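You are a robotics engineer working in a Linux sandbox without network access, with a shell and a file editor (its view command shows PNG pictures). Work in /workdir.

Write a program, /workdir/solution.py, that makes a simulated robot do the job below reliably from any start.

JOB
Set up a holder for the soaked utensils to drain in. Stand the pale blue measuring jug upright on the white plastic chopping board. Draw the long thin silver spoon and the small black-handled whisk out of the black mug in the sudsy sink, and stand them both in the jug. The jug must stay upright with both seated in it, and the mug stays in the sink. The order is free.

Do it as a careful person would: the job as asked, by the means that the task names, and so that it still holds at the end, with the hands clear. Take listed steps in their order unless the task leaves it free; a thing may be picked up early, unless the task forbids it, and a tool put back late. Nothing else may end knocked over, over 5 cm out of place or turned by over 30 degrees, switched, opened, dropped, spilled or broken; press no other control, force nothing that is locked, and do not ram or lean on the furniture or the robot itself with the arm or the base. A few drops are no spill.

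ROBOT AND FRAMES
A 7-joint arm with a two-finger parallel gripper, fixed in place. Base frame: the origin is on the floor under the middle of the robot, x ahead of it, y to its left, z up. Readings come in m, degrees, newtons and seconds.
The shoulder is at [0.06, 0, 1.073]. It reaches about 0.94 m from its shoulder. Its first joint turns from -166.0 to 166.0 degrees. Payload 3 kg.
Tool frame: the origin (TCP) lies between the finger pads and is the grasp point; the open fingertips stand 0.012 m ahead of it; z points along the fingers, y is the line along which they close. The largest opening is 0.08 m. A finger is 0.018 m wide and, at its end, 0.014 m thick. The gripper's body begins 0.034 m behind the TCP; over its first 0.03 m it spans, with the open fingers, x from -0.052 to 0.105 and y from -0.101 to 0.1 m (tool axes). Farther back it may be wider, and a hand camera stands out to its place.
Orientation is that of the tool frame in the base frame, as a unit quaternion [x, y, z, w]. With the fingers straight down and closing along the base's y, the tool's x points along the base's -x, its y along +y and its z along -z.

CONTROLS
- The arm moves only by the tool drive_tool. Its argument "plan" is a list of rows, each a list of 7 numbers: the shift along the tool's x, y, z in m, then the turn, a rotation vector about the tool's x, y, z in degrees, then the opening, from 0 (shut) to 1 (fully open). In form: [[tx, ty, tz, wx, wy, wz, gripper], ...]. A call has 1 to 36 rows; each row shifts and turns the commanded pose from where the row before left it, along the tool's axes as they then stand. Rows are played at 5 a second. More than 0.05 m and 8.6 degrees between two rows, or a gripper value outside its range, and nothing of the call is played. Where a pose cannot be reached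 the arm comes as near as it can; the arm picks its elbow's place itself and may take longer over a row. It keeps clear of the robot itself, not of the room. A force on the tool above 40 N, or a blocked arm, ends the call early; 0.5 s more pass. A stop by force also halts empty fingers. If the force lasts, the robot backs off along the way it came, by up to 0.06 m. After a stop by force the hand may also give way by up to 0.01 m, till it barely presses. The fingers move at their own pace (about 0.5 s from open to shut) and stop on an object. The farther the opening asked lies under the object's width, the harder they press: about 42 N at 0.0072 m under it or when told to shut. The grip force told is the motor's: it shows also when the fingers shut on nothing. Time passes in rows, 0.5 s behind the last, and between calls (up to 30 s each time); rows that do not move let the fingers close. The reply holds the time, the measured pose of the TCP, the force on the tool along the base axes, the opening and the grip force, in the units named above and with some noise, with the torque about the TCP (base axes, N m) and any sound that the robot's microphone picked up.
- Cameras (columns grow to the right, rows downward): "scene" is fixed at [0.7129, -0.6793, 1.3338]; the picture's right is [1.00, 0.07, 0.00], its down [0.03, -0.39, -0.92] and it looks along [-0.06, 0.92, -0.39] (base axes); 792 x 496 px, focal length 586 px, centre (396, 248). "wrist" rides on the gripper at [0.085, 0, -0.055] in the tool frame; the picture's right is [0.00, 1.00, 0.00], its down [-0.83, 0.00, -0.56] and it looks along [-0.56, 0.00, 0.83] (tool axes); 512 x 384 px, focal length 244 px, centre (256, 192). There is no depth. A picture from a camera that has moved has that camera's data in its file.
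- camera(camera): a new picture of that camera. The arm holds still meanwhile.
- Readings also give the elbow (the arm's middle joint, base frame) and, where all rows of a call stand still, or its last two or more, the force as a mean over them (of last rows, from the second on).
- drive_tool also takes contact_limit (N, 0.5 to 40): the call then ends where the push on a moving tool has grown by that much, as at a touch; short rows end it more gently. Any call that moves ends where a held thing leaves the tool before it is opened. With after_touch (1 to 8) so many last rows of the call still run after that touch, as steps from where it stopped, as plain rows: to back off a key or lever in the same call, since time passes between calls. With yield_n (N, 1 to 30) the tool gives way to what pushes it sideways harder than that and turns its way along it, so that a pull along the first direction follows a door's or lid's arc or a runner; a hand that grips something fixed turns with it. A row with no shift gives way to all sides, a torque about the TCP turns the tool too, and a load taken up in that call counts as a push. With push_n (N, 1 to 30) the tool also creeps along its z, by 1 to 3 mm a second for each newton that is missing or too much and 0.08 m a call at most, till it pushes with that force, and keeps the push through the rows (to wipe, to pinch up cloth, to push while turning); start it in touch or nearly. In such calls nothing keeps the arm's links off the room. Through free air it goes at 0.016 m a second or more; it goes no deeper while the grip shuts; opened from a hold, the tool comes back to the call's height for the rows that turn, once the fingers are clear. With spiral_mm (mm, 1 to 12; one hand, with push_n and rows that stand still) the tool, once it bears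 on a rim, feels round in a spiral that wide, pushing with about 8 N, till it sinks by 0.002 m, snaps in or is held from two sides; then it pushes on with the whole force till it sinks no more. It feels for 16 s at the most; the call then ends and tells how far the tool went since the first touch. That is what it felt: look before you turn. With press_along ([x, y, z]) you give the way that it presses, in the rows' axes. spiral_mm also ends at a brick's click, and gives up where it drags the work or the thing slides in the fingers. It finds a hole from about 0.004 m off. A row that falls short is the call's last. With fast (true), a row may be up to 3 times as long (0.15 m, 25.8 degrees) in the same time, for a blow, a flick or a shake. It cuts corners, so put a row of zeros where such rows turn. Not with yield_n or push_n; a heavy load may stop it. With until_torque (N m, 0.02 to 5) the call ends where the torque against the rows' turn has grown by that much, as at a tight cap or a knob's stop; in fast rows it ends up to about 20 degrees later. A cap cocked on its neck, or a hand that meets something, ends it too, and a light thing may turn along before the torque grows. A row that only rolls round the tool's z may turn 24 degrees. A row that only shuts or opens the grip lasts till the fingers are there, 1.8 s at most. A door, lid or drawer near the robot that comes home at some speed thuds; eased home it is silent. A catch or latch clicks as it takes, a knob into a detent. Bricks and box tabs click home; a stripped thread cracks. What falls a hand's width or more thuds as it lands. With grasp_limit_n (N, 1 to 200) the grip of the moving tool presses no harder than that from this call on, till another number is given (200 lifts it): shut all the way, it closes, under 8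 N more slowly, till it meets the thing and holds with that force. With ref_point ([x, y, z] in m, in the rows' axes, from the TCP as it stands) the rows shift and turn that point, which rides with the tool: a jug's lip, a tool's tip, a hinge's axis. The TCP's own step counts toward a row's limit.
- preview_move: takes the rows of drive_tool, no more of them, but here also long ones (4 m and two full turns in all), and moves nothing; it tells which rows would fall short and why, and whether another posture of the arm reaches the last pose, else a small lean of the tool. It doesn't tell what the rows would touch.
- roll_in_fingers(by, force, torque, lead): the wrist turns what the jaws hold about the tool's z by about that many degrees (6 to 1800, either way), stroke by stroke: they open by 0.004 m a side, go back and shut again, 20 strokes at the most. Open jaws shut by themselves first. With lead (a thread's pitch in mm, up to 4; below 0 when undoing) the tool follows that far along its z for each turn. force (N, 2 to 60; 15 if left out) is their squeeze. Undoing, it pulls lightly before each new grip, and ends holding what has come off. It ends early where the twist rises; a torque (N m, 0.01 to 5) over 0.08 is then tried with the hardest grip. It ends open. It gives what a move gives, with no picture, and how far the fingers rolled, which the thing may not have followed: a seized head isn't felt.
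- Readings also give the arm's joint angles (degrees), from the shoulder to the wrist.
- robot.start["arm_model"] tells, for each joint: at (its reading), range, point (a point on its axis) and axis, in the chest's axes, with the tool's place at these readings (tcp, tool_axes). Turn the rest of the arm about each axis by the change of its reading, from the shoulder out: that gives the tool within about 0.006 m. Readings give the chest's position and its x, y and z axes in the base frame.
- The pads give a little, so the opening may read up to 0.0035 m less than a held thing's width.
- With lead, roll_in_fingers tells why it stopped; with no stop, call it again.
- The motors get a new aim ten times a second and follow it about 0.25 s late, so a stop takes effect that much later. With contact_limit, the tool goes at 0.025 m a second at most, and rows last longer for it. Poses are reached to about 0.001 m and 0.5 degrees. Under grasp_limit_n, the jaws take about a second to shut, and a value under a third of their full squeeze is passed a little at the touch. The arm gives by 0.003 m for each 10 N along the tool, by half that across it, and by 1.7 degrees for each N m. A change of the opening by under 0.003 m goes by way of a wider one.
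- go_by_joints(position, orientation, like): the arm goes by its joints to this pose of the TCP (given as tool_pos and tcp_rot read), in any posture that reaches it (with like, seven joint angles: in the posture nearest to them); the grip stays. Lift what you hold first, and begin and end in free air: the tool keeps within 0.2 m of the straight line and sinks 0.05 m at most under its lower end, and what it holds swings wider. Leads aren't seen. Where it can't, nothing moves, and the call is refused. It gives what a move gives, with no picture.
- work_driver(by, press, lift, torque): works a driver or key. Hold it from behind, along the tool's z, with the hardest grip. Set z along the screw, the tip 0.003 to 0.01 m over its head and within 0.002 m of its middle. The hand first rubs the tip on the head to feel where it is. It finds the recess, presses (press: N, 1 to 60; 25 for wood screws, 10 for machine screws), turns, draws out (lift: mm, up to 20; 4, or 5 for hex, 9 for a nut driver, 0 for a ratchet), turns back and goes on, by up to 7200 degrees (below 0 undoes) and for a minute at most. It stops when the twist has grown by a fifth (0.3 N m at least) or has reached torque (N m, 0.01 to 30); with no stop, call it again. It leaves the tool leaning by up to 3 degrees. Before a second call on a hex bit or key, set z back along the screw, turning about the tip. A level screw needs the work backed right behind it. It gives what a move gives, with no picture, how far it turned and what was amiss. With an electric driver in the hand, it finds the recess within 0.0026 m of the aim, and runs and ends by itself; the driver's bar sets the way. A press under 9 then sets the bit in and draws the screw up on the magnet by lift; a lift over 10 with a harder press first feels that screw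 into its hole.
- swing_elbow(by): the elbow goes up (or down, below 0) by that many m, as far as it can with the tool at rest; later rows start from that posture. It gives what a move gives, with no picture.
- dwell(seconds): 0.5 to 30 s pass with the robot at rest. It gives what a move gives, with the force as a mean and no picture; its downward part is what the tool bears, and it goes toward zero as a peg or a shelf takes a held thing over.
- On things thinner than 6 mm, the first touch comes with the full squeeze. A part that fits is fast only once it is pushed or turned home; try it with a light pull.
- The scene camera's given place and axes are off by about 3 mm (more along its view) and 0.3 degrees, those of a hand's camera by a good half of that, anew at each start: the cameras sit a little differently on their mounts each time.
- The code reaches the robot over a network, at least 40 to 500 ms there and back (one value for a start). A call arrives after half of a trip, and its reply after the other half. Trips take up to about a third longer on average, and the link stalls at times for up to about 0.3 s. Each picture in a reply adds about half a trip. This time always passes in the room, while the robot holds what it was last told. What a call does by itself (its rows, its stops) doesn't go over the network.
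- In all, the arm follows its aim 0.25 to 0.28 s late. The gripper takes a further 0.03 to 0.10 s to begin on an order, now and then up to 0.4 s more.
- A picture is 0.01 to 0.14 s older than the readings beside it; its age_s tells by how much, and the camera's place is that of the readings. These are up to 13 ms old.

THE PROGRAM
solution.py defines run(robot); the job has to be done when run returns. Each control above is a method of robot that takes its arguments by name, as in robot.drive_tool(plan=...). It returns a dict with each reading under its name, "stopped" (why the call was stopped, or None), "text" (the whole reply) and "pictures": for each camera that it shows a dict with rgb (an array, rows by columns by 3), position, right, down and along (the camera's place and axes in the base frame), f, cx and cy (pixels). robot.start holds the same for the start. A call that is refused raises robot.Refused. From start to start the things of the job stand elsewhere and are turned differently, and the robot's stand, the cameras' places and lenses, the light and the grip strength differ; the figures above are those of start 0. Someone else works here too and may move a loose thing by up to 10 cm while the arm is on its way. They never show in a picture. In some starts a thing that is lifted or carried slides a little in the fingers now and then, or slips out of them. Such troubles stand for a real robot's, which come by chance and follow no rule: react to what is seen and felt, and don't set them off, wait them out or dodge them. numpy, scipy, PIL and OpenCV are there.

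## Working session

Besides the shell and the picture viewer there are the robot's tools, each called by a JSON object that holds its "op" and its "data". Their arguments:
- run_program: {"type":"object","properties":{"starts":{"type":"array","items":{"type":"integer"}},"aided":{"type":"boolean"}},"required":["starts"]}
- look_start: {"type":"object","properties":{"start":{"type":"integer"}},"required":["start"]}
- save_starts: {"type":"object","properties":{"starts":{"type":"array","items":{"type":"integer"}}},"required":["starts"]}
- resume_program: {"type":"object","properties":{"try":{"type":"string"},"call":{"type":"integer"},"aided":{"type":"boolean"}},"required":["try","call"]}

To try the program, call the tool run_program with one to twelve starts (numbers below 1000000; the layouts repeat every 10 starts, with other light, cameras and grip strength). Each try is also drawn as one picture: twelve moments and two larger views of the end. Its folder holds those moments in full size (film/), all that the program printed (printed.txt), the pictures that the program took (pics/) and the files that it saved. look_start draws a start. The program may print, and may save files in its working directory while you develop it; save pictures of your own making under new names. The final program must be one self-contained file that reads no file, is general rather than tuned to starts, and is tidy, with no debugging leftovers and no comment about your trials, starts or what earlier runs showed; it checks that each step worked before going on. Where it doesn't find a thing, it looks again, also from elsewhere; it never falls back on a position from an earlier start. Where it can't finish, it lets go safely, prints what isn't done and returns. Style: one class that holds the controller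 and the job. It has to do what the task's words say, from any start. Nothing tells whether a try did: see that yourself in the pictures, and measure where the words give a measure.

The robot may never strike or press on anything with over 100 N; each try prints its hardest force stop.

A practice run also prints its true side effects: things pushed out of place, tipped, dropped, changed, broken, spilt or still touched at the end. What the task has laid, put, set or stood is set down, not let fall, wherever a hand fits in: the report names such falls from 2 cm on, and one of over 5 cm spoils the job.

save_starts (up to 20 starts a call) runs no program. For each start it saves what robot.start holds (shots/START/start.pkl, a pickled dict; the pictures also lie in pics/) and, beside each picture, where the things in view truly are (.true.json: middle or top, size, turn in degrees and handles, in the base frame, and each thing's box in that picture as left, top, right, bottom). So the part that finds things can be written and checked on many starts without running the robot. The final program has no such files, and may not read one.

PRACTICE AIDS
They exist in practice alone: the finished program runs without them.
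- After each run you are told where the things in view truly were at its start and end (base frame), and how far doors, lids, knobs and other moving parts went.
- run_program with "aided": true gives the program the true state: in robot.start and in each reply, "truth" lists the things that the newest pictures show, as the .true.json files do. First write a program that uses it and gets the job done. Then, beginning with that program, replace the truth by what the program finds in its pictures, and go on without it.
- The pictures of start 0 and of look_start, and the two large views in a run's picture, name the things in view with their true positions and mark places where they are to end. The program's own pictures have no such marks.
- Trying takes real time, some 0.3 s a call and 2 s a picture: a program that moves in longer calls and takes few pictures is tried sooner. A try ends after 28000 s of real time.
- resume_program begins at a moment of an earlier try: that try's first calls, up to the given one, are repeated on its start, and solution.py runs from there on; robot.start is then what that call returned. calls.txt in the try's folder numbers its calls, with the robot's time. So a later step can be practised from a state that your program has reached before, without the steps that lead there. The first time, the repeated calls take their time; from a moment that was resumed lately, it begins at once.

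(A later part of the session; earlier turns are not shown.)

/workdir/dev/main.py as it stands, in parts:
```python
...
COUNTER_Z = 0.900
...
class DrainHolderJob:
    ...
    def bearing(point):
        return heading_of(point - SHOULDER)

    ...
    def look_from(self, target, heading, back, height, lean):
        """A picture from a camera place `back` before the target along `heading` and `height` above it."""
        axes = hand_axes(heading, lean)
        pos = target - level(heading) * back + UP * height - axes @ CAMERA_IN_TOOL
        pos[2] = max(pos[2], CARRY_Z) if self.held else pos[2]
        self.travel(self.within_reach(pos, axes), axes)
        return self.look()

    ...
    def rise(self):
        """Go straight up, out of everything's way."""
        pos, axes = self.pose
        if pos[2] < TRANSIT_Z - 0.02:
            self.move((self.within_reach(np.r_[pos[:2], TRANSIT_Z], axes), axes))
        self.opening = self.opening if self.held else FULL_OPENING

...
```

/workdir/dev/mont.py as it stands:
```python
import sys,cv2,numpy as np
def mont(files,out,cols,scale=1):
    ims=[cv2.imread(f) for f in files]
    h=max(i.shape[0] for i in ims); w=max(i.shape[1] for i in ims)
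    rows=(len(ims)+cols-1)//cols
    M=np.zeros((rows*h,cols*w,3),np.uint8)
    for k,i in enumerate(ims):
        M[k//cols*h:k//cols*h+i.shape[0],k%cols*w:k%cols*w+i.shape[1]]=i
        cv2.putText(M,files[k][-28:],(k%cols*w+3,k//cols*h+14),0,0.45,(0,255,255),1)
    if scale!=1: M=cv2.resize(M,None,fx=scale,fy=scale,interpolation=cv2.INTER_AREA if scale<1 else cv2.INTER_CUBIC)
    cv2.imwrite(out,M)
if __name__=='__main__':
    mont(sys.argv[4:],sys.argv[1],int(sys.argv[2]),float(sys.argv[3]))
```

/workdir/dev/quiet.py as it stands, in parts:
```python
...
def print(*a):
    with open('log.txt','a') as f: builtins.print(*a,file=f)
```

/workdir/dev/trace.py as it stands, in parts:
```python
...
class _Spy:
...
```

{"op": "run_program", "data": {"starts": [20,21,22,23,24,25,27,28]}}

```text
start 20: the program ran to its end; ended at 131 s after 82 calls; force stops 0; side effects: long spoon was dropped, not set down; picture: runs/010_start20/film.png
truly, at the start (base frame, m): measuring jug middle [0.519, 0.529, 0.972], turned 37.0 degrees; plastic board middle [0.5, 0.235, 0.905], turned 103.0 degrees; long spoon middle [0.907, -0.096, 0.87], turned -158.0 degrees; jug top [0.507, 0.52, 0.904], turned 37.0 degrees; small whisk middle [0.863, -0.128, 0.845], turned 84.0 degrees
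truly, at the end (base frame, m): measuring jug middle [0.515, 0.239, 0.983], turned 17.0 degrees; plastic board middle [0.5, 0.235, 0.905], turned 103.0 degrees; long spoon middle [0.85, 0.098, 0.905], turned -174.0 degrees; jug top [0.501, 0.235, 0.915], turned 17.0 degrees
truly, parts that move: top kitchen drawer slides from 0 (shut) to 475 (open) mm: 0 at the start, 0 to 0 on the way, 0 at the end; second kitchen drawer slides from 0 (shut) to 475 (open) mm: 0 at the start, 0 to 0 on the way, 0 at the end; hot tap turns from 0 (shut) to 80 (open) degrees: 0 at the start, 0 to 0 on the way, 0 at the end; tap spout turns from -50 (shut) to 50 (open) degrees: 50 at the start, 50 to 50 on the way, 50 at the end; cold tap turns from 0 (shut) to 80 (open) degrees: 0 at the start, 0 to 0 on the way, 0 at the end; spray bottle trigger turns from 0 (shut) to 20 (open) degrees: -0 at the start, -0 to -0 on the way, -0 at the end
whisk dropped at [0.682 0.069 1.251] 11 20
spoon dropped at [0.728 0.093 1.289] 10 19

start 21: the program ran to its end; ended at 143 s after 78 calls; force stops 0; side effects: whisk was dropped, not set down; long spoon was dropped, not set down; picture: runs/010_start21/film.png
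truly, at the start (base frame, m): measuring jug middle [0.411, 0.747, 0.972], turned 121.0 degrees; plastic board middle [0.416, 0.314, 0.905], turned 88.0 degrees; long spoon middle [0.857, -0.096, 0.87], turned -158.0 degrees; small whisk middle [0.813, -0.129, 0.845], turned 84.0 degrees; sponge middle [0.68, 0.135, 0.916]; scouring pad middle [0.695, 0.255, 0.905]
truly, at the end (base frame, m): measuring jug middle [0.416, 0.324, 0.983], turned 94.0 degrees; plastic board middle [0.416, 0.314, 0.905], turned 88.0 degrees; long spoon middle [0.746, 0.187, 0.911], turned -175.0 degrees; small whisk middle [0.687, 0.086, 0.909], turned 170.0 degrees; sponge middle [0.692, 0.13, 0.916]
truly, parts that move: top kitchen drawer slides from 0 (shut) to 475 (open) mm: 0 at the start, 0 to 0 on the way, 0 at the end; hot tap turns from 0 (shut) to 80 (open) degrees: 0 at the start, 0 to 0 on the way, 0 at the end; tap spout turns from -50 (shut) to 50 (open) degrees: 50 at the start, 50 to 50 on the way, 50 at the end; cold tap turns from 0 (shut) to 80 (open) degrees: 0 at the start, 0 to 0 on the way, 0 at the end; spray bottle trigger turns from 0 (shut) to 20 (open) degrees: -0 at the start, -0 to -0 on the way, -0 at the end
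whisk dropped at [0.596 0.149 1.255] 14 23
spoon dropped at [0.611 0.177 1.303] 14 22

start 22: the program ran to its end; ended at 168 s after 81 calls; force stops 0; side effects: long spoon was dropped, not set down; whisk was dropped, not set down; picture: runs/010_start22/film.png
truly, at the start (base frame, m): measuring jug middle [0.495, 0.605, 0.972], turned -21.0 degrees; plastic board middle [0.499, 0.216, 0.905], turned 180.0 degrees; long spoon middle [0.907, -0.096, 0.87], turned -158.0 degrees; small whisk middle [0.863, -0.128, 0.845], turned 84.0 degrees
truly, at the end (base frame, m): measuring jug middle [0.506, 0.202, 0.983], turned -49.0 degrees; plastic board middle [0.499, 0.216, 0.905], turned 180.0 degrees; long spoon middle [0.845, -0.05, 0.841], turned -161.0 degrees; jug top [0.496, 0.213, 0.915], turned -49.0 degrees
truly, parts that move: top kitchen drawer slides from 0 (shut) to 475 (open) mm: 0 at the start, 0 to 0 on the way, 0 at the end; second kitchen drawer slides from 0 (shut) to 475 (open) mm: 0 at the start, 0 to 0 on the way, 0 at the end; hot tap turns from 0 (shut) to 80 (open) degrees: 0 at the start, 0 to 0 on the way, 0 at the end; tap spout turns from -50 (shut) to 50 (open) degrees: 50 at the start, 50 to 50 on the way, 50 at the end; cold tap turns from 0 (shut) to 80 (open) degrees: 0 at the start, 0 to 0 on the way, 0 at the end; spray bottle trigger turns from 0 (shut) to 20 (open) degrees: -0 at the start, -0 to -0 on the way, -0 at the end
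whisk dropped at [0.615 0.122 1.273] 14 19
spoon dropped at [0.767 0.049 1.262] 7 18

start 23: the program ran to its end; ended at 138 s after 78 calls; force stops 0; side effects: long spoon was dropped, not set down; picture: runs/010_start23/film.png
truly, at the start (base frame, m): measuring jug middle [0.392, 0.8, 0.972], turned 142.0 degrees; plastic board middle [0.43, 0.44, 0.905], turned -90.0 degrees; long spoon middle [0.807, 0.154, 0.87], turned -158.0 degrees; small whisk middle [0.763, 0.121, 0.845], turned 84.0 degrees; sponge middle [0.63, 0.385, 0.916]
truly, at the end (base frame, m): measuring jug middle [0.42, 0.455, 0.983], turned 128.0 degrees; plastic board middle [0.43, 0.44, 0.905], turned -90.0 degrees; long spoon middle [0.788, 0.323, 0.906], turned -151.0 degrees; small whisk middle [0.651, 0.33, 0.909], turned 170.0 degrees
truly, parts that move: top kitchen drawer slides from 0 (shut) to 475 (open) mm: 0 at the start, 0 to 0 on the way, 0 at the end; hot tap turns from 0 (shut) to 80 (open) degrees: 0 at the start, 0 to 0 on the way, 0 at the end; tap spout turns from -50 (shut) to 50 (open) degrees: 50 at the start, 50 to 50 on the way, 50 at the end; cold tap turns from 0 (shut) to 80 (open) degrees: 0 at the start, 0 to 0 on the way, 0 at the end; spray bottle trigger turns from 0 (shut) to 20 (open) degrees: -0 at the start, -0 to -0 on the way, -0 at the end
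whisk dropped at [0.548 0.37  1.273] 16 21
spoon dropped at [0.67  0.306 1.272] 7 17

start 24: the program ran to its end; ended at 155 s after 77 calls; force stops 0; side effects: long spoon was dropped, not set down; picture: runs/010_start24/film.png
truly, at the start (base frame, m): measuring jug middle [0.341, 0.752, 0.972], turned -2.0 degrees; plastic board middle [0.343, 0.552, 0.905], turned -177.0 degrees; long spoon middle [0.757, 0.204, 0.87], turned -158.0 degrees; jug top [0.326, 0.753, 0.904], turned -2.0 degrees; small whisk middle [0.713, 0.171, 0.845], turned 84.0 degrees
truly, at the end (base frame, m): measuring jug middle [0.36, 0.552, 0.983], turned -13.0 degrees; plastic board middle [0.343, 0.552, 0.905], turned -177.0 degrees; long spoon middle [0.628, 0.538, 0.909], turned -146.0 degrees; small whisk middle [0.592, 0.511, 0.909], turned -178.0 degrees
truly, parts that move: top kitchen drawer slides from 0 (shut) to 475 (open) mm: 0 at the start, 0 to 0 on the way, 0 at the end; second kitchen drawer slides from 0 (shut) to 475 (open) mm: 0 at the start, 0 to 0 on the way, 0 at the end; hot tap turns from 0 (shut) to 80 (open) degrees: 0 at the start, 0 to 0 on the way, 0 at the end; tap spout turns from -50 (shut) to 50 (open) degrees: 50 at the start, 50 to 50 on the way, 50 at the end; cold tap turns from 0 (shut) to 80 (open) degrees: 0 at the start, 0 to 0 on the way, 0 at the end; spray bottle trigger turns from 0 (shut) to 20 (open) degrees: -0 at the start, -0 to -0 on the way, -0 at the end
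whisk dropped at [0.489 0.445 1.273] 15 22
spoon dropped at [0.507 0.488 1.312] 14 20

start 25: the program ran to its end; ended at 150 s after 82 calls; force stops 0; side effects: whisk was dropped, not set down; long spoon was dropped, not set down; picture: runs/010_start25/film.png
truly, at the start (base frame, m): measuring jug middle [0.497, 0.507, 0.972], turned 94.0 degrees; plastic board middle [0.532, 0.231, 0.905], turned -97.0 degrees; long spoon middle [0.907, -0.096, 0.87], turned -158.0 degrees; small whisk middle [0.863, -0.128, 0.845], turned 84.0 degrees
truly, at the end (base frame, m): measuring jug middle [0.536, 0.246, 0.983], turned 71.0 degrees; plastic board middle [0.532, 0.231, 0.905], turned -97.0 degrees; long spoon middle [0.89, 0.129, 0.909], turned -145.0 degrees; jug top [0.531, 0.233, 0.915], turned 71.0 degrees
truly, parts that move: top kitchen drawer slides from 0 (shut) to 475 (open) mm: 0 at the start, 0 to 0 on the way, 0 at the end; second kitchen drawer slides from 0 (shut) to 475 (open) mm: 0 at the start, 0 to 0 on the way, 0 at the end; hot tap turns from 0 (shut) to 80 (open) degrees: 0 at the start, 0 to 0 on the way, 0 at the end; tap spout turns from -50 (shut) to 50 (open) degrees: 50 at the start, 50 to 50 on the way, 50 at the end; cold tap turns from 0 (shut) to 80 (open) degrees: 0 at the start, 0 to 0 on the way, 0 at the end; spray bottle trigger turns from 0 (shut) to 20 (open) degrees: -0 at the start, -0 to -0 on the way, -0 at the end
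whisk dropped at [0.748 0.01  1.213] 7 19
spoon dropped at [0.77  0.076 1.259] 5 15

start 27: the program ran to its end; ended at 162 s after 89 calls; force stops 0; side effects: long spoon was dropped, not set down; whisk was dropped, not set down; picture: runs/010_start27/film.png
truly, at the start (base frame, m): measuring jug middle [0.782, 0.035, 0.972], turned 154.0 degrees; plastic board middle [0.476, -0.199, 0.905], turned -124.0 degrees; long spoon middle [0.538, -0.745, 0.87], turned 157.0 degrees; small whisk middle [0.484, -0.736, 0.845], turned 39.0 degrees
truly, at the end (base frame, m): measuring jug middle [0.468, -0.188, 0.983], turned 128.0 degrees; plastic board middle [0.476, -0.199, 0.905], turned -124.0 degrees; long spoon middle [0.56, -0.51, 0.905], turned 124.0 degrees; jug top [0.477, -0.199, 0.915], turned 128.0 degrees; small whisk middle [0.478, -0.718, 0.836], turned -173.0 degrees
truly, parts that move: top kitchen drawer slides from 0 (shut) to 475 (open) mm: 0 at the start, 0 to 0 on the way, 0 at the end; second kitchen drawer slides from 0 (shut) to 475 (open) mm: 0 at the start, 0 to 0 on the way, 0 at the end; hot tap turns from 0 (shut) to 80 (open) degrees: 0 at the start, 0 to 0 on the way, 0 at the end; tap spout turns from -50 (shut) to 50 (open) degrees: 50 at the start, 50 to 50 on the way, 50 at the end; cold tap turns from 0 (shut) to 80 (open) degrees: 0 at the start, 0 to 0 on the way, 0 at the end; spray bottle trigger turns from 0 (shut) to 20 (open) degrees: -0 at the start, -0 to -0 on the way, -0 at the end
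whisk dropped at [ 0.487 -0.473  1.24 ] 10 20
spoon dropped at [ 0.53  -0.441  1.299] 11 19

start 28: the program ran to its end; ended at 145 s after 95 calls; force stops 0; side effects: long spoon was dropped, not set down; picture: runs/010_start28/film.png
truly, at the start (base frame, m): measuring jug middle [0.816, 0.079, 0.972], turned 61.0 degrees; plastic board middle [0.581, -0.146, 0.905], turned 38.0 degrees; long spoon middle [0.609, -0.674, 0.87], turned 157.0 degrees; small whisk middle [0.555, -0.666, 0.845], turned 39.0 degrees; sponge middle [0.647, -0.385, 0.916]; scouring pad middle [0.742, -0.311, 0.905]
truly, at the end (base frame, m): measuring jug middle [0.592, -0.137, 0.983], turned 47.0 degrees; plastic board middle [0.581, -0.146, 0.905], turned 38.0 degrees; long spoon middle [0.679, -0.448, 0.925], turned 143.0 degrees; jug top [0.582, -0.147, 0.915], turned 47.0 degrees; small whisk middle [0.549, -0.636, 0.836], turned 172.0 degrees
truly, parts that move: top kitchen drawer slides from 0 (shut) to 475 (open) mm: 0 at the start, 0 to 0 on the way, 0 at the end; hot tap turns from 0 (shut) to 80 (open) degrees: 0 at the start, 0 to 0 on the way, 0 at the end; tap spout turns from -50 (shut) to 50 (open) degrees: 50 at the start, 50 to 50 on the way, 50 at the end; cold tap turns from 0 (shut) to 80 (open) degrees: 0 at the start, 0 to 0 on the way, 0 at the end
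whisk dropped at [ 0.575 -0.481  1.205] 7 20
spoon dropped at [ 0.623 -0.362  1.312] 12 19
```

```bash
cd /workdir/runs; python3 ../dev/mont.py /tmp/m.png 3 1 $(for s in 20 21 22 23 24 25 27 28; do ls 010_start$s/pics/*wrist.png | tail -4 | head -1; done) $(ls 009_start19/pics/*wrist.png | tail -4 | head -1)
```

```text
(no output)
```

View /tmp/m.png

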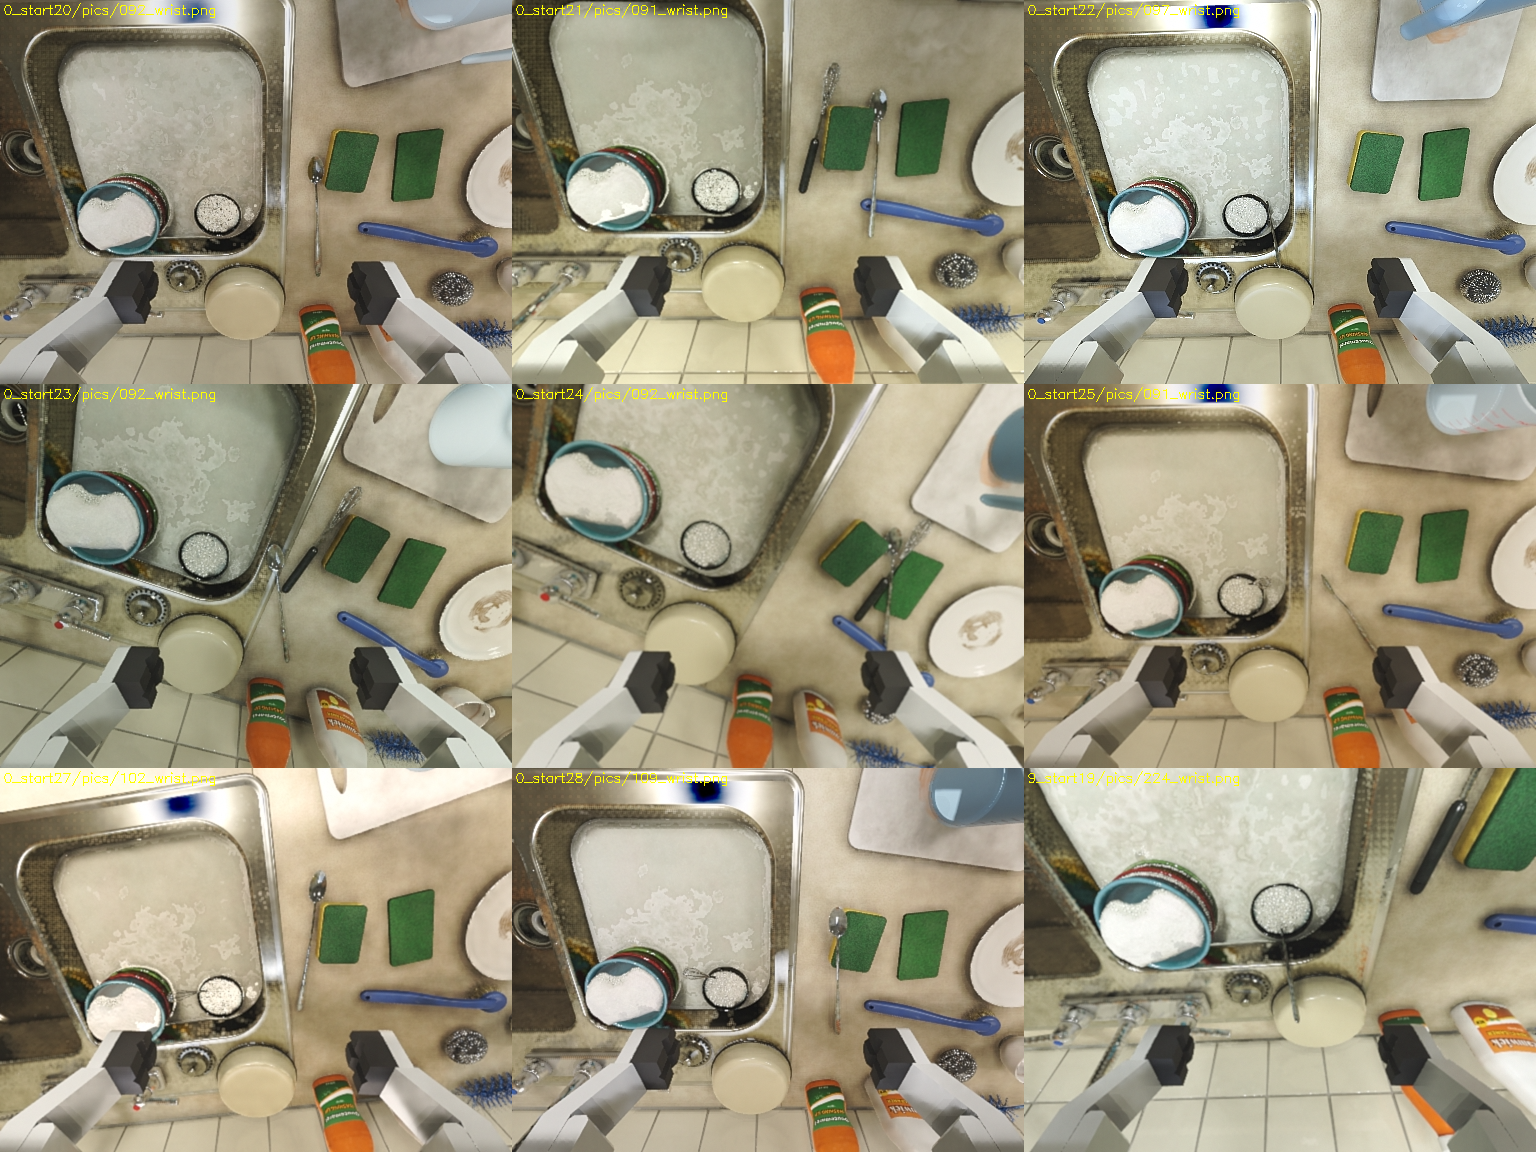

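```bash
cd /workdir/dev; cat > stop.py <<'E'

# ---- development: end at the first lost utensil
_cg = DrainHolderJob.check_grip
class _End(Exception): pass
def _check(self):
    try: _cg(self)
    except Setback as e:
        if 'jug' not in str(e): raise _End(str(e))
        raise
DrainHolderJob.check_grip = _check
def run(robot):
    job = DrainHolderJob(_Spy(robot))
    try: job.run()
    except _End as e:
        print(e); job.rise()
        a, b = np.r_[job.mug['rim'][:2], COUNTER_Z], np.r_[job.jug['base'][:2], COUNTER_Z]
        for t in (0.25, 0.6, 1.0):
            p = a + t * (b - a)
            job.look_from(p, job.bearing(p), 0.08, 0.40, -12)
        p = (a + b) / 2
        job.look_from(p, job.bearing(p), 0.1, 0.52, -12)
E
cat main.py trace.py stop.py > ../solution.py
```

```text
(no output)
```

{"op": "run_program", "data": {"starts": [19,40,41,42,43,44,45,46,47,48,49,50]}}

```text
start 19: the program ran to its end; ended at 234 s after 120 calls; force stops 0; side effects: none; picture: runs/011_start19/film.png
truly, at the start (base frame, m): measuring jug middle [-0.002, 0.745, 0.972], turned 141.0 degrees; plastic board middle [0.174, 0.492, 0.905], turned -50.0 degrees; long spoon middle [0.674, 0.538, 0.87], turned -113.0 degrees; small whisk middle [0.666, 0.484, 0.845], turned 129.0 degrees; sponge middle [0.385, 0.576, 0.916]; scouring pad middle [0.311, 0.672, 0.905]; side plate middle [0.191, 0.806, 0.91], turned -45.0 degrees
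truly, at the end (base frame, m): measuring jug middle [0.164, 0.507, 0.983], turned 119.0 degrees; plastic board middle [0.174, 0.492, 0.905], turned -50.0 degrees; long spoon middle [0.196, 0.525, 1.028], turned -134.0 degrees; small whisk middle [0.204, 0.511, 1.015], turned -151.0 degrees
truly, parts that move: top kitchen drawer slides from 0 (shut) to 475 (open) mm: 0 at the start, 0 to 0 on the way, 0 at the end; hot tap turns from 0 (shut) to 80 (open) degrees: 0 at the start, 0 to 0 on the way, 0 at the end; tap spout turns from -50 (shut) to 50 (open) degrees: 50 at the start, 50 to 50 on the way, 50 at the end; cold tap turns from 0 (shut) to 80 (open) degrees: 0 at the start, 0 to 0 on the way, 0 at the end; spray bottle trigger turns from 0 (shut) to 20 (open) degrees: -0 at the start, -0 to -0 on the way, -0 at the end
Looking again, as the jug has been moved.
Done: the jug stands on the board with the whisk and the spoon in it.

start 40: the program ran to its end; ended at 207 s after 118 calls; force stops 0; side effects: none; picture: runs/011_start40/film.png
truly, at the start (base frame, m): measuring jug middle [0.519, 0.529, 0.972], turned 37.0 degrees; plastic board middle [0.5, 0.235, 0.905], turned 103.0 degrees; long spoon middle [0.907, -0.096, 0.87], turned -158.0 degrees; jug top [0.507, 0.52, 0.904], turned 37.0 degrees; small whisk middle [0.863, -0.128, 0.845], turned 84.0 degrees
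truly, at the end (base frame, m): measuring jug middle [0.511, 0.24, 0.983], turned 17.0 degrees; plastic board middle [0.5, 0.235, 0.905], turned 103.0 degrees; long spoon middle [0.482, 0.28, 1.038], turned -57.0 degrees; jug top [0.497, 0.236, 0.915], turned 17.0 degrees; small whisk middle [0.53, 0.228, 1.013], turned 178.0 degrees
truly, parts that move: top kitchen drawer slides from 0 (shut) to 475 (open) mm: 0 at the start, 0 to 0 on the way, 0 at the end; hot tap turns from 0 (shut) to 80 (open) degrees: 0 at the start, 0 to 0 on the way, 0 at the end; tap spout turns from -50 (shut) to 50 (open) degrees: 50 at the start, 50 to 50 on the way, 50 at the end; cold tap turns from 0 (shut) to 80 (open) degrees: 0 at the start, 0 to 0 on the way, 0 at the end
Looking again, as the jug seems to have been moved.
Done: the jug stands on the board with the whisk and the spoon in it.

start 41: the program ran to its end; ended at 185 s after 104 calls; force stops 0; side effects: none; picture: runs/011_start41/film.png
truly, at the start (base frame, m): measuring jug middle [0.41, 0.748, 0.972], turned 121.0 degrees; plastic board middle [0.416, 0.314, 0.905], turned 88.0 degrees; long spoon middle [0.857, -0.096, 0.87], turned -158.0 degrees; small whisk middle [0.813, -0.128, 0.845], turned 84.0 degrees
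truly, at the end (base frame, m): measuring jug middle [0.411, 0.329, 0.983], turned 99.0 degrees; plastic board middle [0.416, 0.314, 0.905], turned 88.0 degrees; long spoon middle [0.393, 0.359, 1.039], turned -74.0 degrees; small whisk middle [0.452, 0.311, 1.016], turned 168.0 degrees
truly, parts that move: top kitchen drawer slides from 0 (shut) to 475 (open) mm: 0 at the start, 0 to 0 on the way, 0 at the end; hot tap turns from 0 (shut) to 80 (open) degrees: 0 at the start, 0 to 0 on the way, 0 at the end; tap spout turns from -50 (shut) to 50 (open) degrees: 50 at the start, 50 to 50 on the way, 50 at the end; cold tap turns from 0 (shut) to 80 (open) degrees: 0 at the start, 0 to 0 on the way, 0 at the end; spray bottle trigger turns from 0 (shut) to 20 (open) degrees: -0 at the start, -0 to -0 on the way, -0 at the end
Done: the jug stands on the board with the whisk and the spoon in it.

start 42: the program ran to its end; ended at 214 s after 102 calls; force stops 0; side effects: none; picture: runs/011_start42/film.png
truly, at the start (base frame, m): measuring jug middle [0.495, 0.605, 0.972], turned -21.0 degrees; plastic board middle [0.499, 0.216, 0.905], turned 180.0 degrees; long spoon middle [0.907, -0.096, 0.87], turned -158.0 degrees; small whisk middle [0.863, -0.129, 0.845], turned 84.0 degrees; sponge middle [0.73, 0.135, 0.916]
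truly, at the end (base frame, m): measuring jug middle [0.508, 0.206, 0.983], turned -50.0 degrees; plastic board middle [0.499, 0.216, 0.905], turned 180.0 degrees; long spoon middle [0.502, 0.261, 1.034], turned -110.0 degrees; small whisk middle [0.536, 0.209, 1.016], turned 166.0 degrees
truly, parts that move: top kitchen drawer slides from 0 (shut) to 475 (open) mm: 0 at the start, 0 to 0 on the way, 0 at the end; second kitchen drawer slides from 0 (shut) to 475 (open) mm: 0 at the start, 0 to 0 on the way, 0 at the end; hot tap turns from 0 (shut) to 80 (open) degrees: 0 at the start, 0 to 0 on the way, 0 at the end; tap spout turns from -50 (shut) to 50 (open) degrees: 50 at the start, 50 to 50 on the way, 50 at the end; cold tap turns from 0 (shut) to 80 (open) degrees: 0 at the start, 0 to 0 on the way, 0 at the end; spray bottle trigger turns from 0 (shut) to 20 (open) degrees: -0 at the start, -0 to -0 on the way, -0 at the end
Done: the jug stands on the board with the whisk and the spoon in it.

start 43: the program ran to its end; ended at 170 s after 103 calls; force stops 0; side effects: none; picture: runs/011_start43/film.png
truly, at the start (base frame, m): measuring jug middle [0.391, 0.8, 0.972], turned 142.0 degrees; plastic board middle [0.43, 0.44, 0.905], turned -90.0 degrees; long spoon middle [0.807, 0.154, 0.87], turned -158.0 degrees; small whisk middle [0.763, 0.122, 0.845], turned 84.0 degrees
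truly, at the end (base frame, m): measuring jug middle [0.421, 0.448, 0.983], turned 132.0 degrees; plastic board middle [0.43, 0.44, 0.905], turned -90.0 degrees; long spoon middle [0.385, 0.447, 1.04], turned -22.0 degrees; small whisk middle [0.469, 0.446, 1.016], turned -175.0 degrees; sponge middle [0.63, 0.385, 0.916]
truly, parts that move: top kitchen drawer slides from 0 (shut) to 475 (open) mm: 0 at the start, 0 to 0 on the way, 0 at the end; hot tap turns from 0 (shut) to 80 (open) degrees: 0 at the start, 0 to 0 on the way, 0 at the end; tap spout turns from -50 (shut) to 50 (open) degrees: 50 at the start, 50 to 50 on the way, 50 at the end; cold tap turns from 0 (shut) to 80 (open) degrees: 0 at the start, 0 to 0 on the way, 0 at the end; spray bottle trigger turns from 0 (shut) to 20 (open) degrees: -0 at the start, -0 to -0 on the way, -0 at the end
Done: the jug stands on the board with the whisk and the spoon in it.

start 44: the program ran to its end; ended at 399 s after 213 calls; force stops 0; side effects: none; picture: runs/011_start44/film.png
truly, at the start (base frame, m): measuring jug middle [0.341, 0.752, 0.972], turned -2.0 degrees; plastic board middle [0.343, 0.552, 0.905], turned -177.0 degrees; long spoon middle [0.757, 0.204, 0.87], turned -158.0 degrees; small whisk middle [0.713, 0.171, 0.845], turned 84.0 degrees; tap spout middle [0.79, -0.137, 1.127], turned to 50.0 degrees (shut -50.0, open 50.0); bowl middle [0.691, 0.035, 0.882], turned -90.0 degrees; bowl middle [0.691, 0.035, 0.854], turned -90.0 degrees; bowl middle [0.691, 0.035, 0.826], turned -90.0 degrees
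truly, at the end (base frame, m): measuring jug middle [0.356, 0.55, 0.983], turned -11.0 degrees; plastic board middle [0.343, 0.552, 0.905], turned -177.0 degrees; long spoon middle [0.286, 0.563, 1.037], turned -17.0 degrees; small whisk middle [0.378, 0.562, 1.015], turned -176.0 degrees; sink stopper middle [0.82, 0.139, 0.92], turned -82.0 degrees; enamel dish middle [0.88, 0.26, 0.925], turned -70.0 degrees; bowl middle [0.691, 0.035, 0.882], turned -90.0 degrees; mug middle [0.696, 0.2, 0.798], turned -162.0 degrees; sponge middle [0.58, 0.435, 0.916]; hot tap middle [0.85, 0.049, 0.96], turned to 0.0 degrees (shut 0.0, open 80.0); bowl middle [0.691, 0.035, 0.854], turned -90.0 degrees; bowl middle [0.691, 0.035, 0.826], turned -90.0 degrees; washing-up liquid middle [0.925, 0.415, 1.012], turned -82.0 degrees; scouring pad middle [0.595, 0.555, 0.905]; tap spout middle [0.79, -0.137, 1.127], turned to 50.0 degrees (shut -50.0, open 50.0); spray bottle middle [0.915, 0.56, 1.035], turned -105.0 degrees
truly, parts that move: tap spout turns from -50 (shut) to 50 (open) degrees: 50 at the start, 50 to 50 on the way, 50 at the end; top kitchen drawer slides from 0 (shut) to 475 (open) mm: 0 at the start, 0 to 0 on the way, 0 at the end; second kitchen drawer slides from 0 (shut) to 475 (open) mm: 0 at the start, 0 to 0 on the way, 0 at the end; hot tap turns from 0 (shut) to 80 (open) degrees: 0 at the start, 0 to 0 on the way, 0 at the end; cold tap turns from 0 (shut) to 80 (open) degrees: 0 at the start, 0 to 0 on the way, 0 at the end; spray bottle trigger turns from 0 (shut) to 20 (open) degrees: -0 at the start, -0 to -0 on the way, -0 at the end
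Looking again, as the spoon is not in the mug.
Looking again, as the spoon is not in the mug.
Looking again, as the spoon is not in the mug.
Looking again, as the spoon is not in the mug.
Not done: the spoon is not standing in the jug.

start 45: the program ran to its end; ended at 205 s after 108 calls; force stops 0; side effects: none; picture: runs/011_start45/film.png
truly, at the start (base frame, m): measuring jug middle [0.497, 0.507, 0.972], turned 94.0 degrees; plastic board middle [0.532, 0.231, 0.905], turned -97.0 degrees; long spoon middle [0.907, -0.096, 0.87], turned -158.0 degrees; small whisk middle [0.863, -0.128, 0.845], turned 84.0 degrees
truly, at the end (base frame, m): measuring jug middle [0.533, 0.247, 0.983], turned 68.0 degrees; plastic board middle [0.532, 0.231, 0.905], turned -97.0 degrees; long spoon middle [0.512, 0.276, 1.036], turned -89.0 degrees; small whisk middle [0.565, 0.228, 1.016], turned 164.0 degrees
truly, parts that move: top kitchen drawer slides from 0 (shut) to 475 (open) mm: 0 at the start, 0 to 0 on the way, 0 at the end; second kitchen drawer slides from 0 (shut) to 475 (open) mm: 0 at the start, 0 to 0 on the way, 0 at the end; hot tap turns from 0 (shut) to 80 (open) degrees: 0 at the start, 0 to 0 on the way, 0 at the end; tap spout turns from -50 (shut) to 50 (open) degrees: 50 at the start, 50 to 50 on the way, 50 at the end; cold tap turns from 0 (shut) to 80 (open) degrees: 0 at the start, 0 to 0 on the way, 0 at the end; spray bottle trigger turns from 0 (shut) to 20 (open) degrees: -0 at the start, -0 to -0 on the way, -0 at the end
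Done: the jug stands on the board with the whisk and the spoon in it.

start 46: the program ran to its end; ended at 204 s after 123 calls; force stops 0; side effects: none; picture: runs/011_start46/film.png
truly, at the start (base frame, m): measuring jug middle [0.408, 0.574, 0.972], turned -94.0 degrees; plastic board middle [0.435, 0.178, 0.905], turned 93.0 degrees; long spoon middle [0.857, -0.146, 0.87], turned -158.0 degrees; jug top [0.409, 0.589, 0.904], turned -94.0 degrees; small whisk middle [0.813, -0.179, 0.845], turned 84.0 degrees; sponge middle [0.68, 0.085, 0.916]
truly, at the end (base frame, m): measuring jug middle [0.427, 0.17, 0.983], turned -130.0 degrees; plastic board middle [0.435, 0.178, 0.905], turned 93.0 degrees; long spoon middle [0.406, 0.219, 1.041], turned -61.0 degrees; jug top [0.437, 0.181, 0.915], turned -130.0 degrees; small whisk middle [0.475, 0.172, 1.016], turned 151.0 degrees
truly, parts that move: top kitchen drawer slides from 0 (shut) to 475 (open) mm: 0 at the start, 0 to 0 on the way, 0 at the end; hot tap turns from 0 (shut) to 80 (open) degrees: 0 at the start, 0 to 0 on the way, 0 at the end; tap spout turns from -50 (shut) to 50 (open) degrees: 50 at the start, 50 to 50 on the way, 50 at the end; cold tap turns from 0 (shut) to 80 (open) degrees: 0 at the start, 0 to 0 on the way, 0 at the end
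Looking again, as the jug seems to have been moved.
Done: the jug stands on the board with the whisk and the spoon in it.

start 47: the program ran to its end; ended at 191 s after 103 calls; force stops 0; side effects: none; picture: runs/011_start47/film.png
truly, at the start (base frame, m): measuring jug middle [0.782, 0.035, 0.972], turned 154.0 degrees; plastic board middle [0.476, -0.199, 0.905], turned -124.0 degrees; long spoon middle [0.538, -0.745, 0.87], turned 157.0 degrees; small whisk middle [0.484, -0.736, 0.845], turned 39.0 degrees
truly, at the end (base frame, m): measuring jug middle [0.464, -0.179, 0.983], turned 122.0 degrees; plastic board middle [0.476, -0.199, 0.905], turned -124.0 degrees; long spoon middle [0.488, -0.148, 1.039], turned -123.0 degrees; small whisk middle [0.494, -0.231, 1.014], turned 126.0 degrees
truly, parts that move: top kitchen drawer slides from 0 (shut) to 475 (open) mm: 0 at the start, 0 to 0 on the way, 0 at the end; second kitchen drawer slides from 0 (shut) to 475 (open) mm: 0 at the start, 0 to 0 on the way, 0 at the end; hot tap turns from 0 (shut) to 80 (open) degrees: 0 at the start, 0 to 0 on the way, 0 at the end; tap spout turns from -50 (shut) to 50 (open) degrees: 50 at the start, 50 to 50 on the way, 50 at the end; cold tap turns from 0 (shut) to 80 (open) degrees: 0 at the start, 0 to 0 on the way, 0 at the end; spray bottle trigger turns from 0 (shut) to 20 (open) degrees: -0 at the start, -0 to -0 on the way, -0 at the end
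Done: the jug stands on the board with the whisk and the spoon in it.

start 48: the program ran to its end; ended at 224 s after 108 calls; force stops 0; side effects: none; picture: runs/011_start48/film.png
truly, at the start (base frame, m): measuring jug middle [0.816, 0.079, 0.972], turned 61.0 degrees; plastic board middle [0.581, -0.146, 0.905], turned 38.0 degrees; long spoon middle [0.609, -0.674, 0.87], turned 157.0 degrees; small whisk middle [0.555, -0.666, 0.845], turned 39.0 degrees
truly, at the end (base frame, m): measuring jug middle [0.595, -0.138, 0.983], turned 39.0 degrees; plastic board middle [0.581, -0.146, 0.905], turned 38.0 degrees; long spoon middle [0.585, -0.105, 1.034], turned -78.0 degrees; small whisk middle [0.573, -0.174, 1.003], turned 18.0 degrees
truly, parts that move: top kitchen drawer slides from 0 (shut) to 475 (open) mm: 0 at the start, 0 to 0 on the way, 0 at the end; second kitchen drawer slides from 0 (shut) to 475 (open) mm: 0 at the start, 0 to 0 on the way, 0 at the end; hot tap turns from 0 (shut) to 80 (open) degrees: 0 at the start, 0 to 0 on the way, 0 at the end; tap spout turns from -50 (shut) to 50 (open) degrees: 50 at the start, 50 to 50 on the way, 50 at the end; cold tap turns from 0 (shut) to 80 (open) degrees: 0 at the start, 0 to 0 on the way, 0 at the end; spray bottle trigger turns from 0 (shut) to 20 (open) degrees: -0 at the start, -0 to -0 on the way, -0 at the end
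Done: the jug stands on the board with the whisk and the spoon in it.

start 49: the program ran to its end; ended at 260 s after 130 calls; force stops 0; side effects: none; picture: runs/011_start49/film.png
truly, at the start (base frame, m): measuring jug middle [-0.002, 0.745, 0.972], turned 141.0 degrees; plastic board middle [0.174, 0.492, 0.905], turned -50.0 degrees; long spoon middle [0.674, 0.538, 0.87], turned -113.0 degrees; small whisk middle [0.666, 0.484, 0.845], turned 129.0 degrees
truly, at the end (base frame, m): measuring jug middle [0.167, 0.505, 0.983], turned 125.0 degrees; plastic board middle [0.174, 0.492, 0.905], turned -50.0 degrees; long spoon middle [0.137, 0.52, 1.039], turned -30.0 degrees; small whisk middle [0.209, 0.514, 1.016], turned -154.0 degrees; sponge middle [0.385, 0.576, 0.916]
truly, parts that move: hot tap turns from 0 (shut) to 80 (open) degrees: 0 at the start, 0 to 0 on the way, 0 at the end; tap spout turns from -50 (shut) to 50 (open) degrees: 50 at the start, 50 to 50 on the way, 50 at the end; cold tap turns from 0 (shut) to 80 (open) degrees: 0 at the start, 0 to 0 on the way, 0 at the end
Looking again, as the jug, the board or the mug is not to be seen.
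Done: the jug stands on the board with the whisk and the spoon in it.

start 50: the program ran to its end; ended at 204 s after 126 calls; force stops 0; side effects: none; picture: runs/011_start50/film.png
truly, at the start (base frame, m): measuring jug middle [0.519, 0.529, 0.972], turned 37.0 degrees; plastic board middle [0.5, 0.235, 0.905], turned 103.0 degrees; long spoon middle [0.907, -0.096, 0.87], turned -158.0 degrees; small whisk middle [0.863, -0.128, 0.845], turned 84.0 degrees
truly, at the end (base frame, m): measuring jug middle [0.507, 0.236, 0.983], turned 17.0 degrees; plastic board middle [0.5, 0.235, 0.905], turned 103.0 degrees; long spoon middle [0.453, 0.253, 1.034], turned -42.0 degrees; small whisk middle [0.533, 0.223, 1.017], turned 150.0 degrees
truly, parts that move: hot tap turns from 0 (shut) to 80 (open) degrees: 0 at the start, 0 to 0 on the way, 0 at the end; tap spout turns from -50 (shut) to 50 (open) degrees: 50 at the start, 50 to 50 on the way, 50 at the end; cold tap turns from 0 (shut) to 80 (open) degrees: 0 at the start, 0 to 0 on the way, 0 at the end
Looking again, as the jug has been moved.
Done: the jug stands on the board with the whisk and the spoon in it.
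```

```bash
cd /workdir/dev; python3 summ.py 011; head -32 ../runs/011_start49/log.txt | grep find_ | cut -c1-150; cd ../runs/011_start44; grep -E "find_standing spoon" log.txt | cut -c1-150 | sed -n 3,6p; n=$(grep -n "seat -> None" log.txt | tail -1 | cut -d: -f1); c=$(head -$n log.txt | grep -c "camera wrist"); python3 ../../dev/mont.py /tmp/m.png 3 1 $(ls pics/*wrist.png | tail -n +$((c+3)) | head -6) $(ls ../011_start49/pics/*wrist.png | sed -n 2,4p)
```

```text
011_start19 jugmin 0.51 boardmin 0.80 w.85 s.39 w.95 s.41 w.94 s.53 !(the jug has been moved) 
   whisk 35 0.01366 m(35 0.9426 15) dz=1c[0.01485, -45, 0, 0.012, 0] 
   spoon 40 0.02 m(40 0.4036 9) dz=-4c[0.0582, 105, 0, 0.024, 0]
011_start40 jugmin 0.00 boardmin 0.85 s.44 w.85 w.08 w.24 w.23 w.94 s.43 s.55 w.94 
   whisk 30 0.00352 !(the jug seems to have been moved) m(30 0.4166 0.5) dz=1c[0.0151, -45, 0, 0.012, 0] 
   spoon 55 0.02 m(60.75 0.6791 5.5) m(61 0.7785 4.5) dz=-3c[0.03932, 75, -30, 0.024, 0]
011_start41 jugmin 0.41 boardmin 0.82 w.87 s.46 w.98 s.48 w.98 s.57 
   whisk 35 0.01788 m(33 0.8576 13) dz=-6c[0.015, -45, 0, 0.012, 0] 
   spoon 35 0.02 m(37.75 0.7539 5.5) dz=-3c[0.05824, 90, 0, 0.024, 0]
011_start42 jugmin 0.37 boardmin 0.83 s.44 w.88 w.94 s.41 s.58 w.94 
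   whisk 30 0.00457 m(31.15 0.9241 13) dz=-0c[0.01505, -45, 0, 0.012, 0] 
   spoon 55 0.02 m(58.5 0.5129 5) m(58 0.564 7) dz=11c[0.02738, 45, 0, 0.006, 0.02]
011_start43 jugmin 0.27 boardmin 0.87 w.89 s.43 w.94 s.45 w.94 s.33 
   whisk 30 0.006903 m(29.75 0.9327 5.5) dz=2c[0.01516, -45, 0, 0.012, 0] 
   spoon 30 0.02 m(32.5 0.872 5) dz=-2c[0.05828, 120, 0, 0.024, 0]
011_start44 jugmin 0.43 boardmin 0.79 w.88 s.44 w.98 s.44 w.98 s.23 s.19 s.21 s.11 w.98 s.25 s.19 s.21 s.11 w.98 s.22 s.20 s.22 s.11 w.98 s.24 s.2 s.23 s.11 
   whisk 30 0.006141 m(29.5 0.6129 10) dz=-1c[0.01493, -45, 0, 0.012, 0] 
   spoon 30 0.02 m(34.5 0.8697 3) m(34.5 0.6379 7) dz=-2c[0.05828, 120, 0, 0.024, 0] !(the spoon is not in the mug) !(the spoon is not in the mug) !(the spoon is not in the mug) !(the spoon is not in the mug)
011_start45 jugmin 0.40 boardmin 0.84 w.87 s.44 w.96 s.44 w.96 s.56 
   whisk 40 0.002241 m(36 0.8931 12) m(36 0.8937 12) dz=18c[0.01495, -45, 0, 0.012, 0] 
   spoon 60 0.02 m(57.5 0.6408 4) dz=-4c[0.03258, 60, 0, 0.006, 0.02]
011_start46 jugmin 0.13 boardmin 0.75 s.49 w.87 w.12 w.07 w.07 w.94 s.47 s.43 w.94 
   whisk 30 0.01694 !(the jug seems to have been moved) m(30 0.4876 33.5) dz=-2c[0.015, -45, 0, 0.012, 0] 
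   spoon 40 0.02 m(40 0.9496 3.5) dz=-1c[0.05897, 105, -60, 0.024, 0]
011_start47 jugmin 0.47 boardmin 0.82 w.86 s.41 w.60 s.42 w.62 s.47 
   whisk 40 0.002075 m(36 0.8854 8) m(36 0.8718 11) dz=1c[0.01482, -45, 0, 0.012, 0] 
   spoon 75 0.02 m(75 0.6804 6) dz=-3c[0.03989, 90, -60, 0.024, 0]
011_start48 jugmin 0.49 boardmin 0.79 s.45 w.88 w.66 s.45 s.32 w.37 w.94 
   whisk 35 0.001739 m(41.25 0.8336 5.5) m(43 0.7156 4.5) dz=3c[0.01515, -45, -15, 0.012, 0] 
   spoon 65 0.02 m(73.75 0.6112 8.5) m(71.44 0.6323 9.5) dz=-3c[0.03567, 105, -30, 0.024, 0]
011_start49 jugmin 0.50 boardmin 0.72 w.89 s.45 w.95 s.46 w.95 s.55 !(the jug, the board or the mug is not to be seen 
   whisk 30 0.01483 m(28.81 0.9204 12) dz=-4c[0.01486, -45, 0, 0.012, 0] 
   spoon 45 0.02 m(50.75 0.8693 1.5) m(50.75 0.824 2) dz=-3c[0.03941, 75, 0, 0.024, 0]
011_start50 jugmin 0.37 boardmin 0.84 s.43 w.89 w.94 s.44 s.37 w.94 !(the jug has been moved) 
   whisk 30 0.004957 m(27 0.9804 11) dz=-1c[0.01519, -45, 0, 0.012, 0] 
   spoon 55 0.02 m(60.25 0.8502 4.5) m(59.75 0.8236 4) dz=-0c[0.05894, 120, -60, 0.012, 0]
  find_jug -> {base=[0.01, 0.737, 0.9] handle=140 score=0.7107} [0.6s]
  find_board -> {top=[0.172, 0.49, 0.911] heading=129.5 score=0.8438} [1.8s]
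  find_mug -> {rim=[0.7347, 0.5094, 0.8587] radius=0.043 floor=0.036 depth=0.1 score=0.2485} [0.4s]
  find_mug -> {rim=[0.7398, 0.5096, 0.8564] radius=0.043 floor=0.036 depth=0.1 score=0.2141} [0.6s]
  find_standing spoon -> {foot=[0.358, 0.5068, 0.909] axis=[-0.4185, 0.2822, 0.8633] tip=[0.2525, 0.5779, 1.1265] score=0.2308} [0.6s]
  find_standing spoon -> {foot=[0.3652, 0.5781, 0.9077] axis=[-0.4134, 0.0474, 0.9093] tip=[0.261, 0.5901, 1.1369] score=0.197} [0.3s]
  find_standing spoon -> {foot=[0.3472, 0.5436, 0.9187] axis=[-0.3925, 0.1023, 0.914] tip=[0.2483, 0.5693, 1.149] score=0.2138} [0.3s]
  find_standing spoon -> {foot=[0.7304, 0.2324, 0.7563] axis=[-0.1338, -0.575, 0.8072] tip=[0.6967, 0.0875, 0.9597] score=0.116} [0.4s]
```

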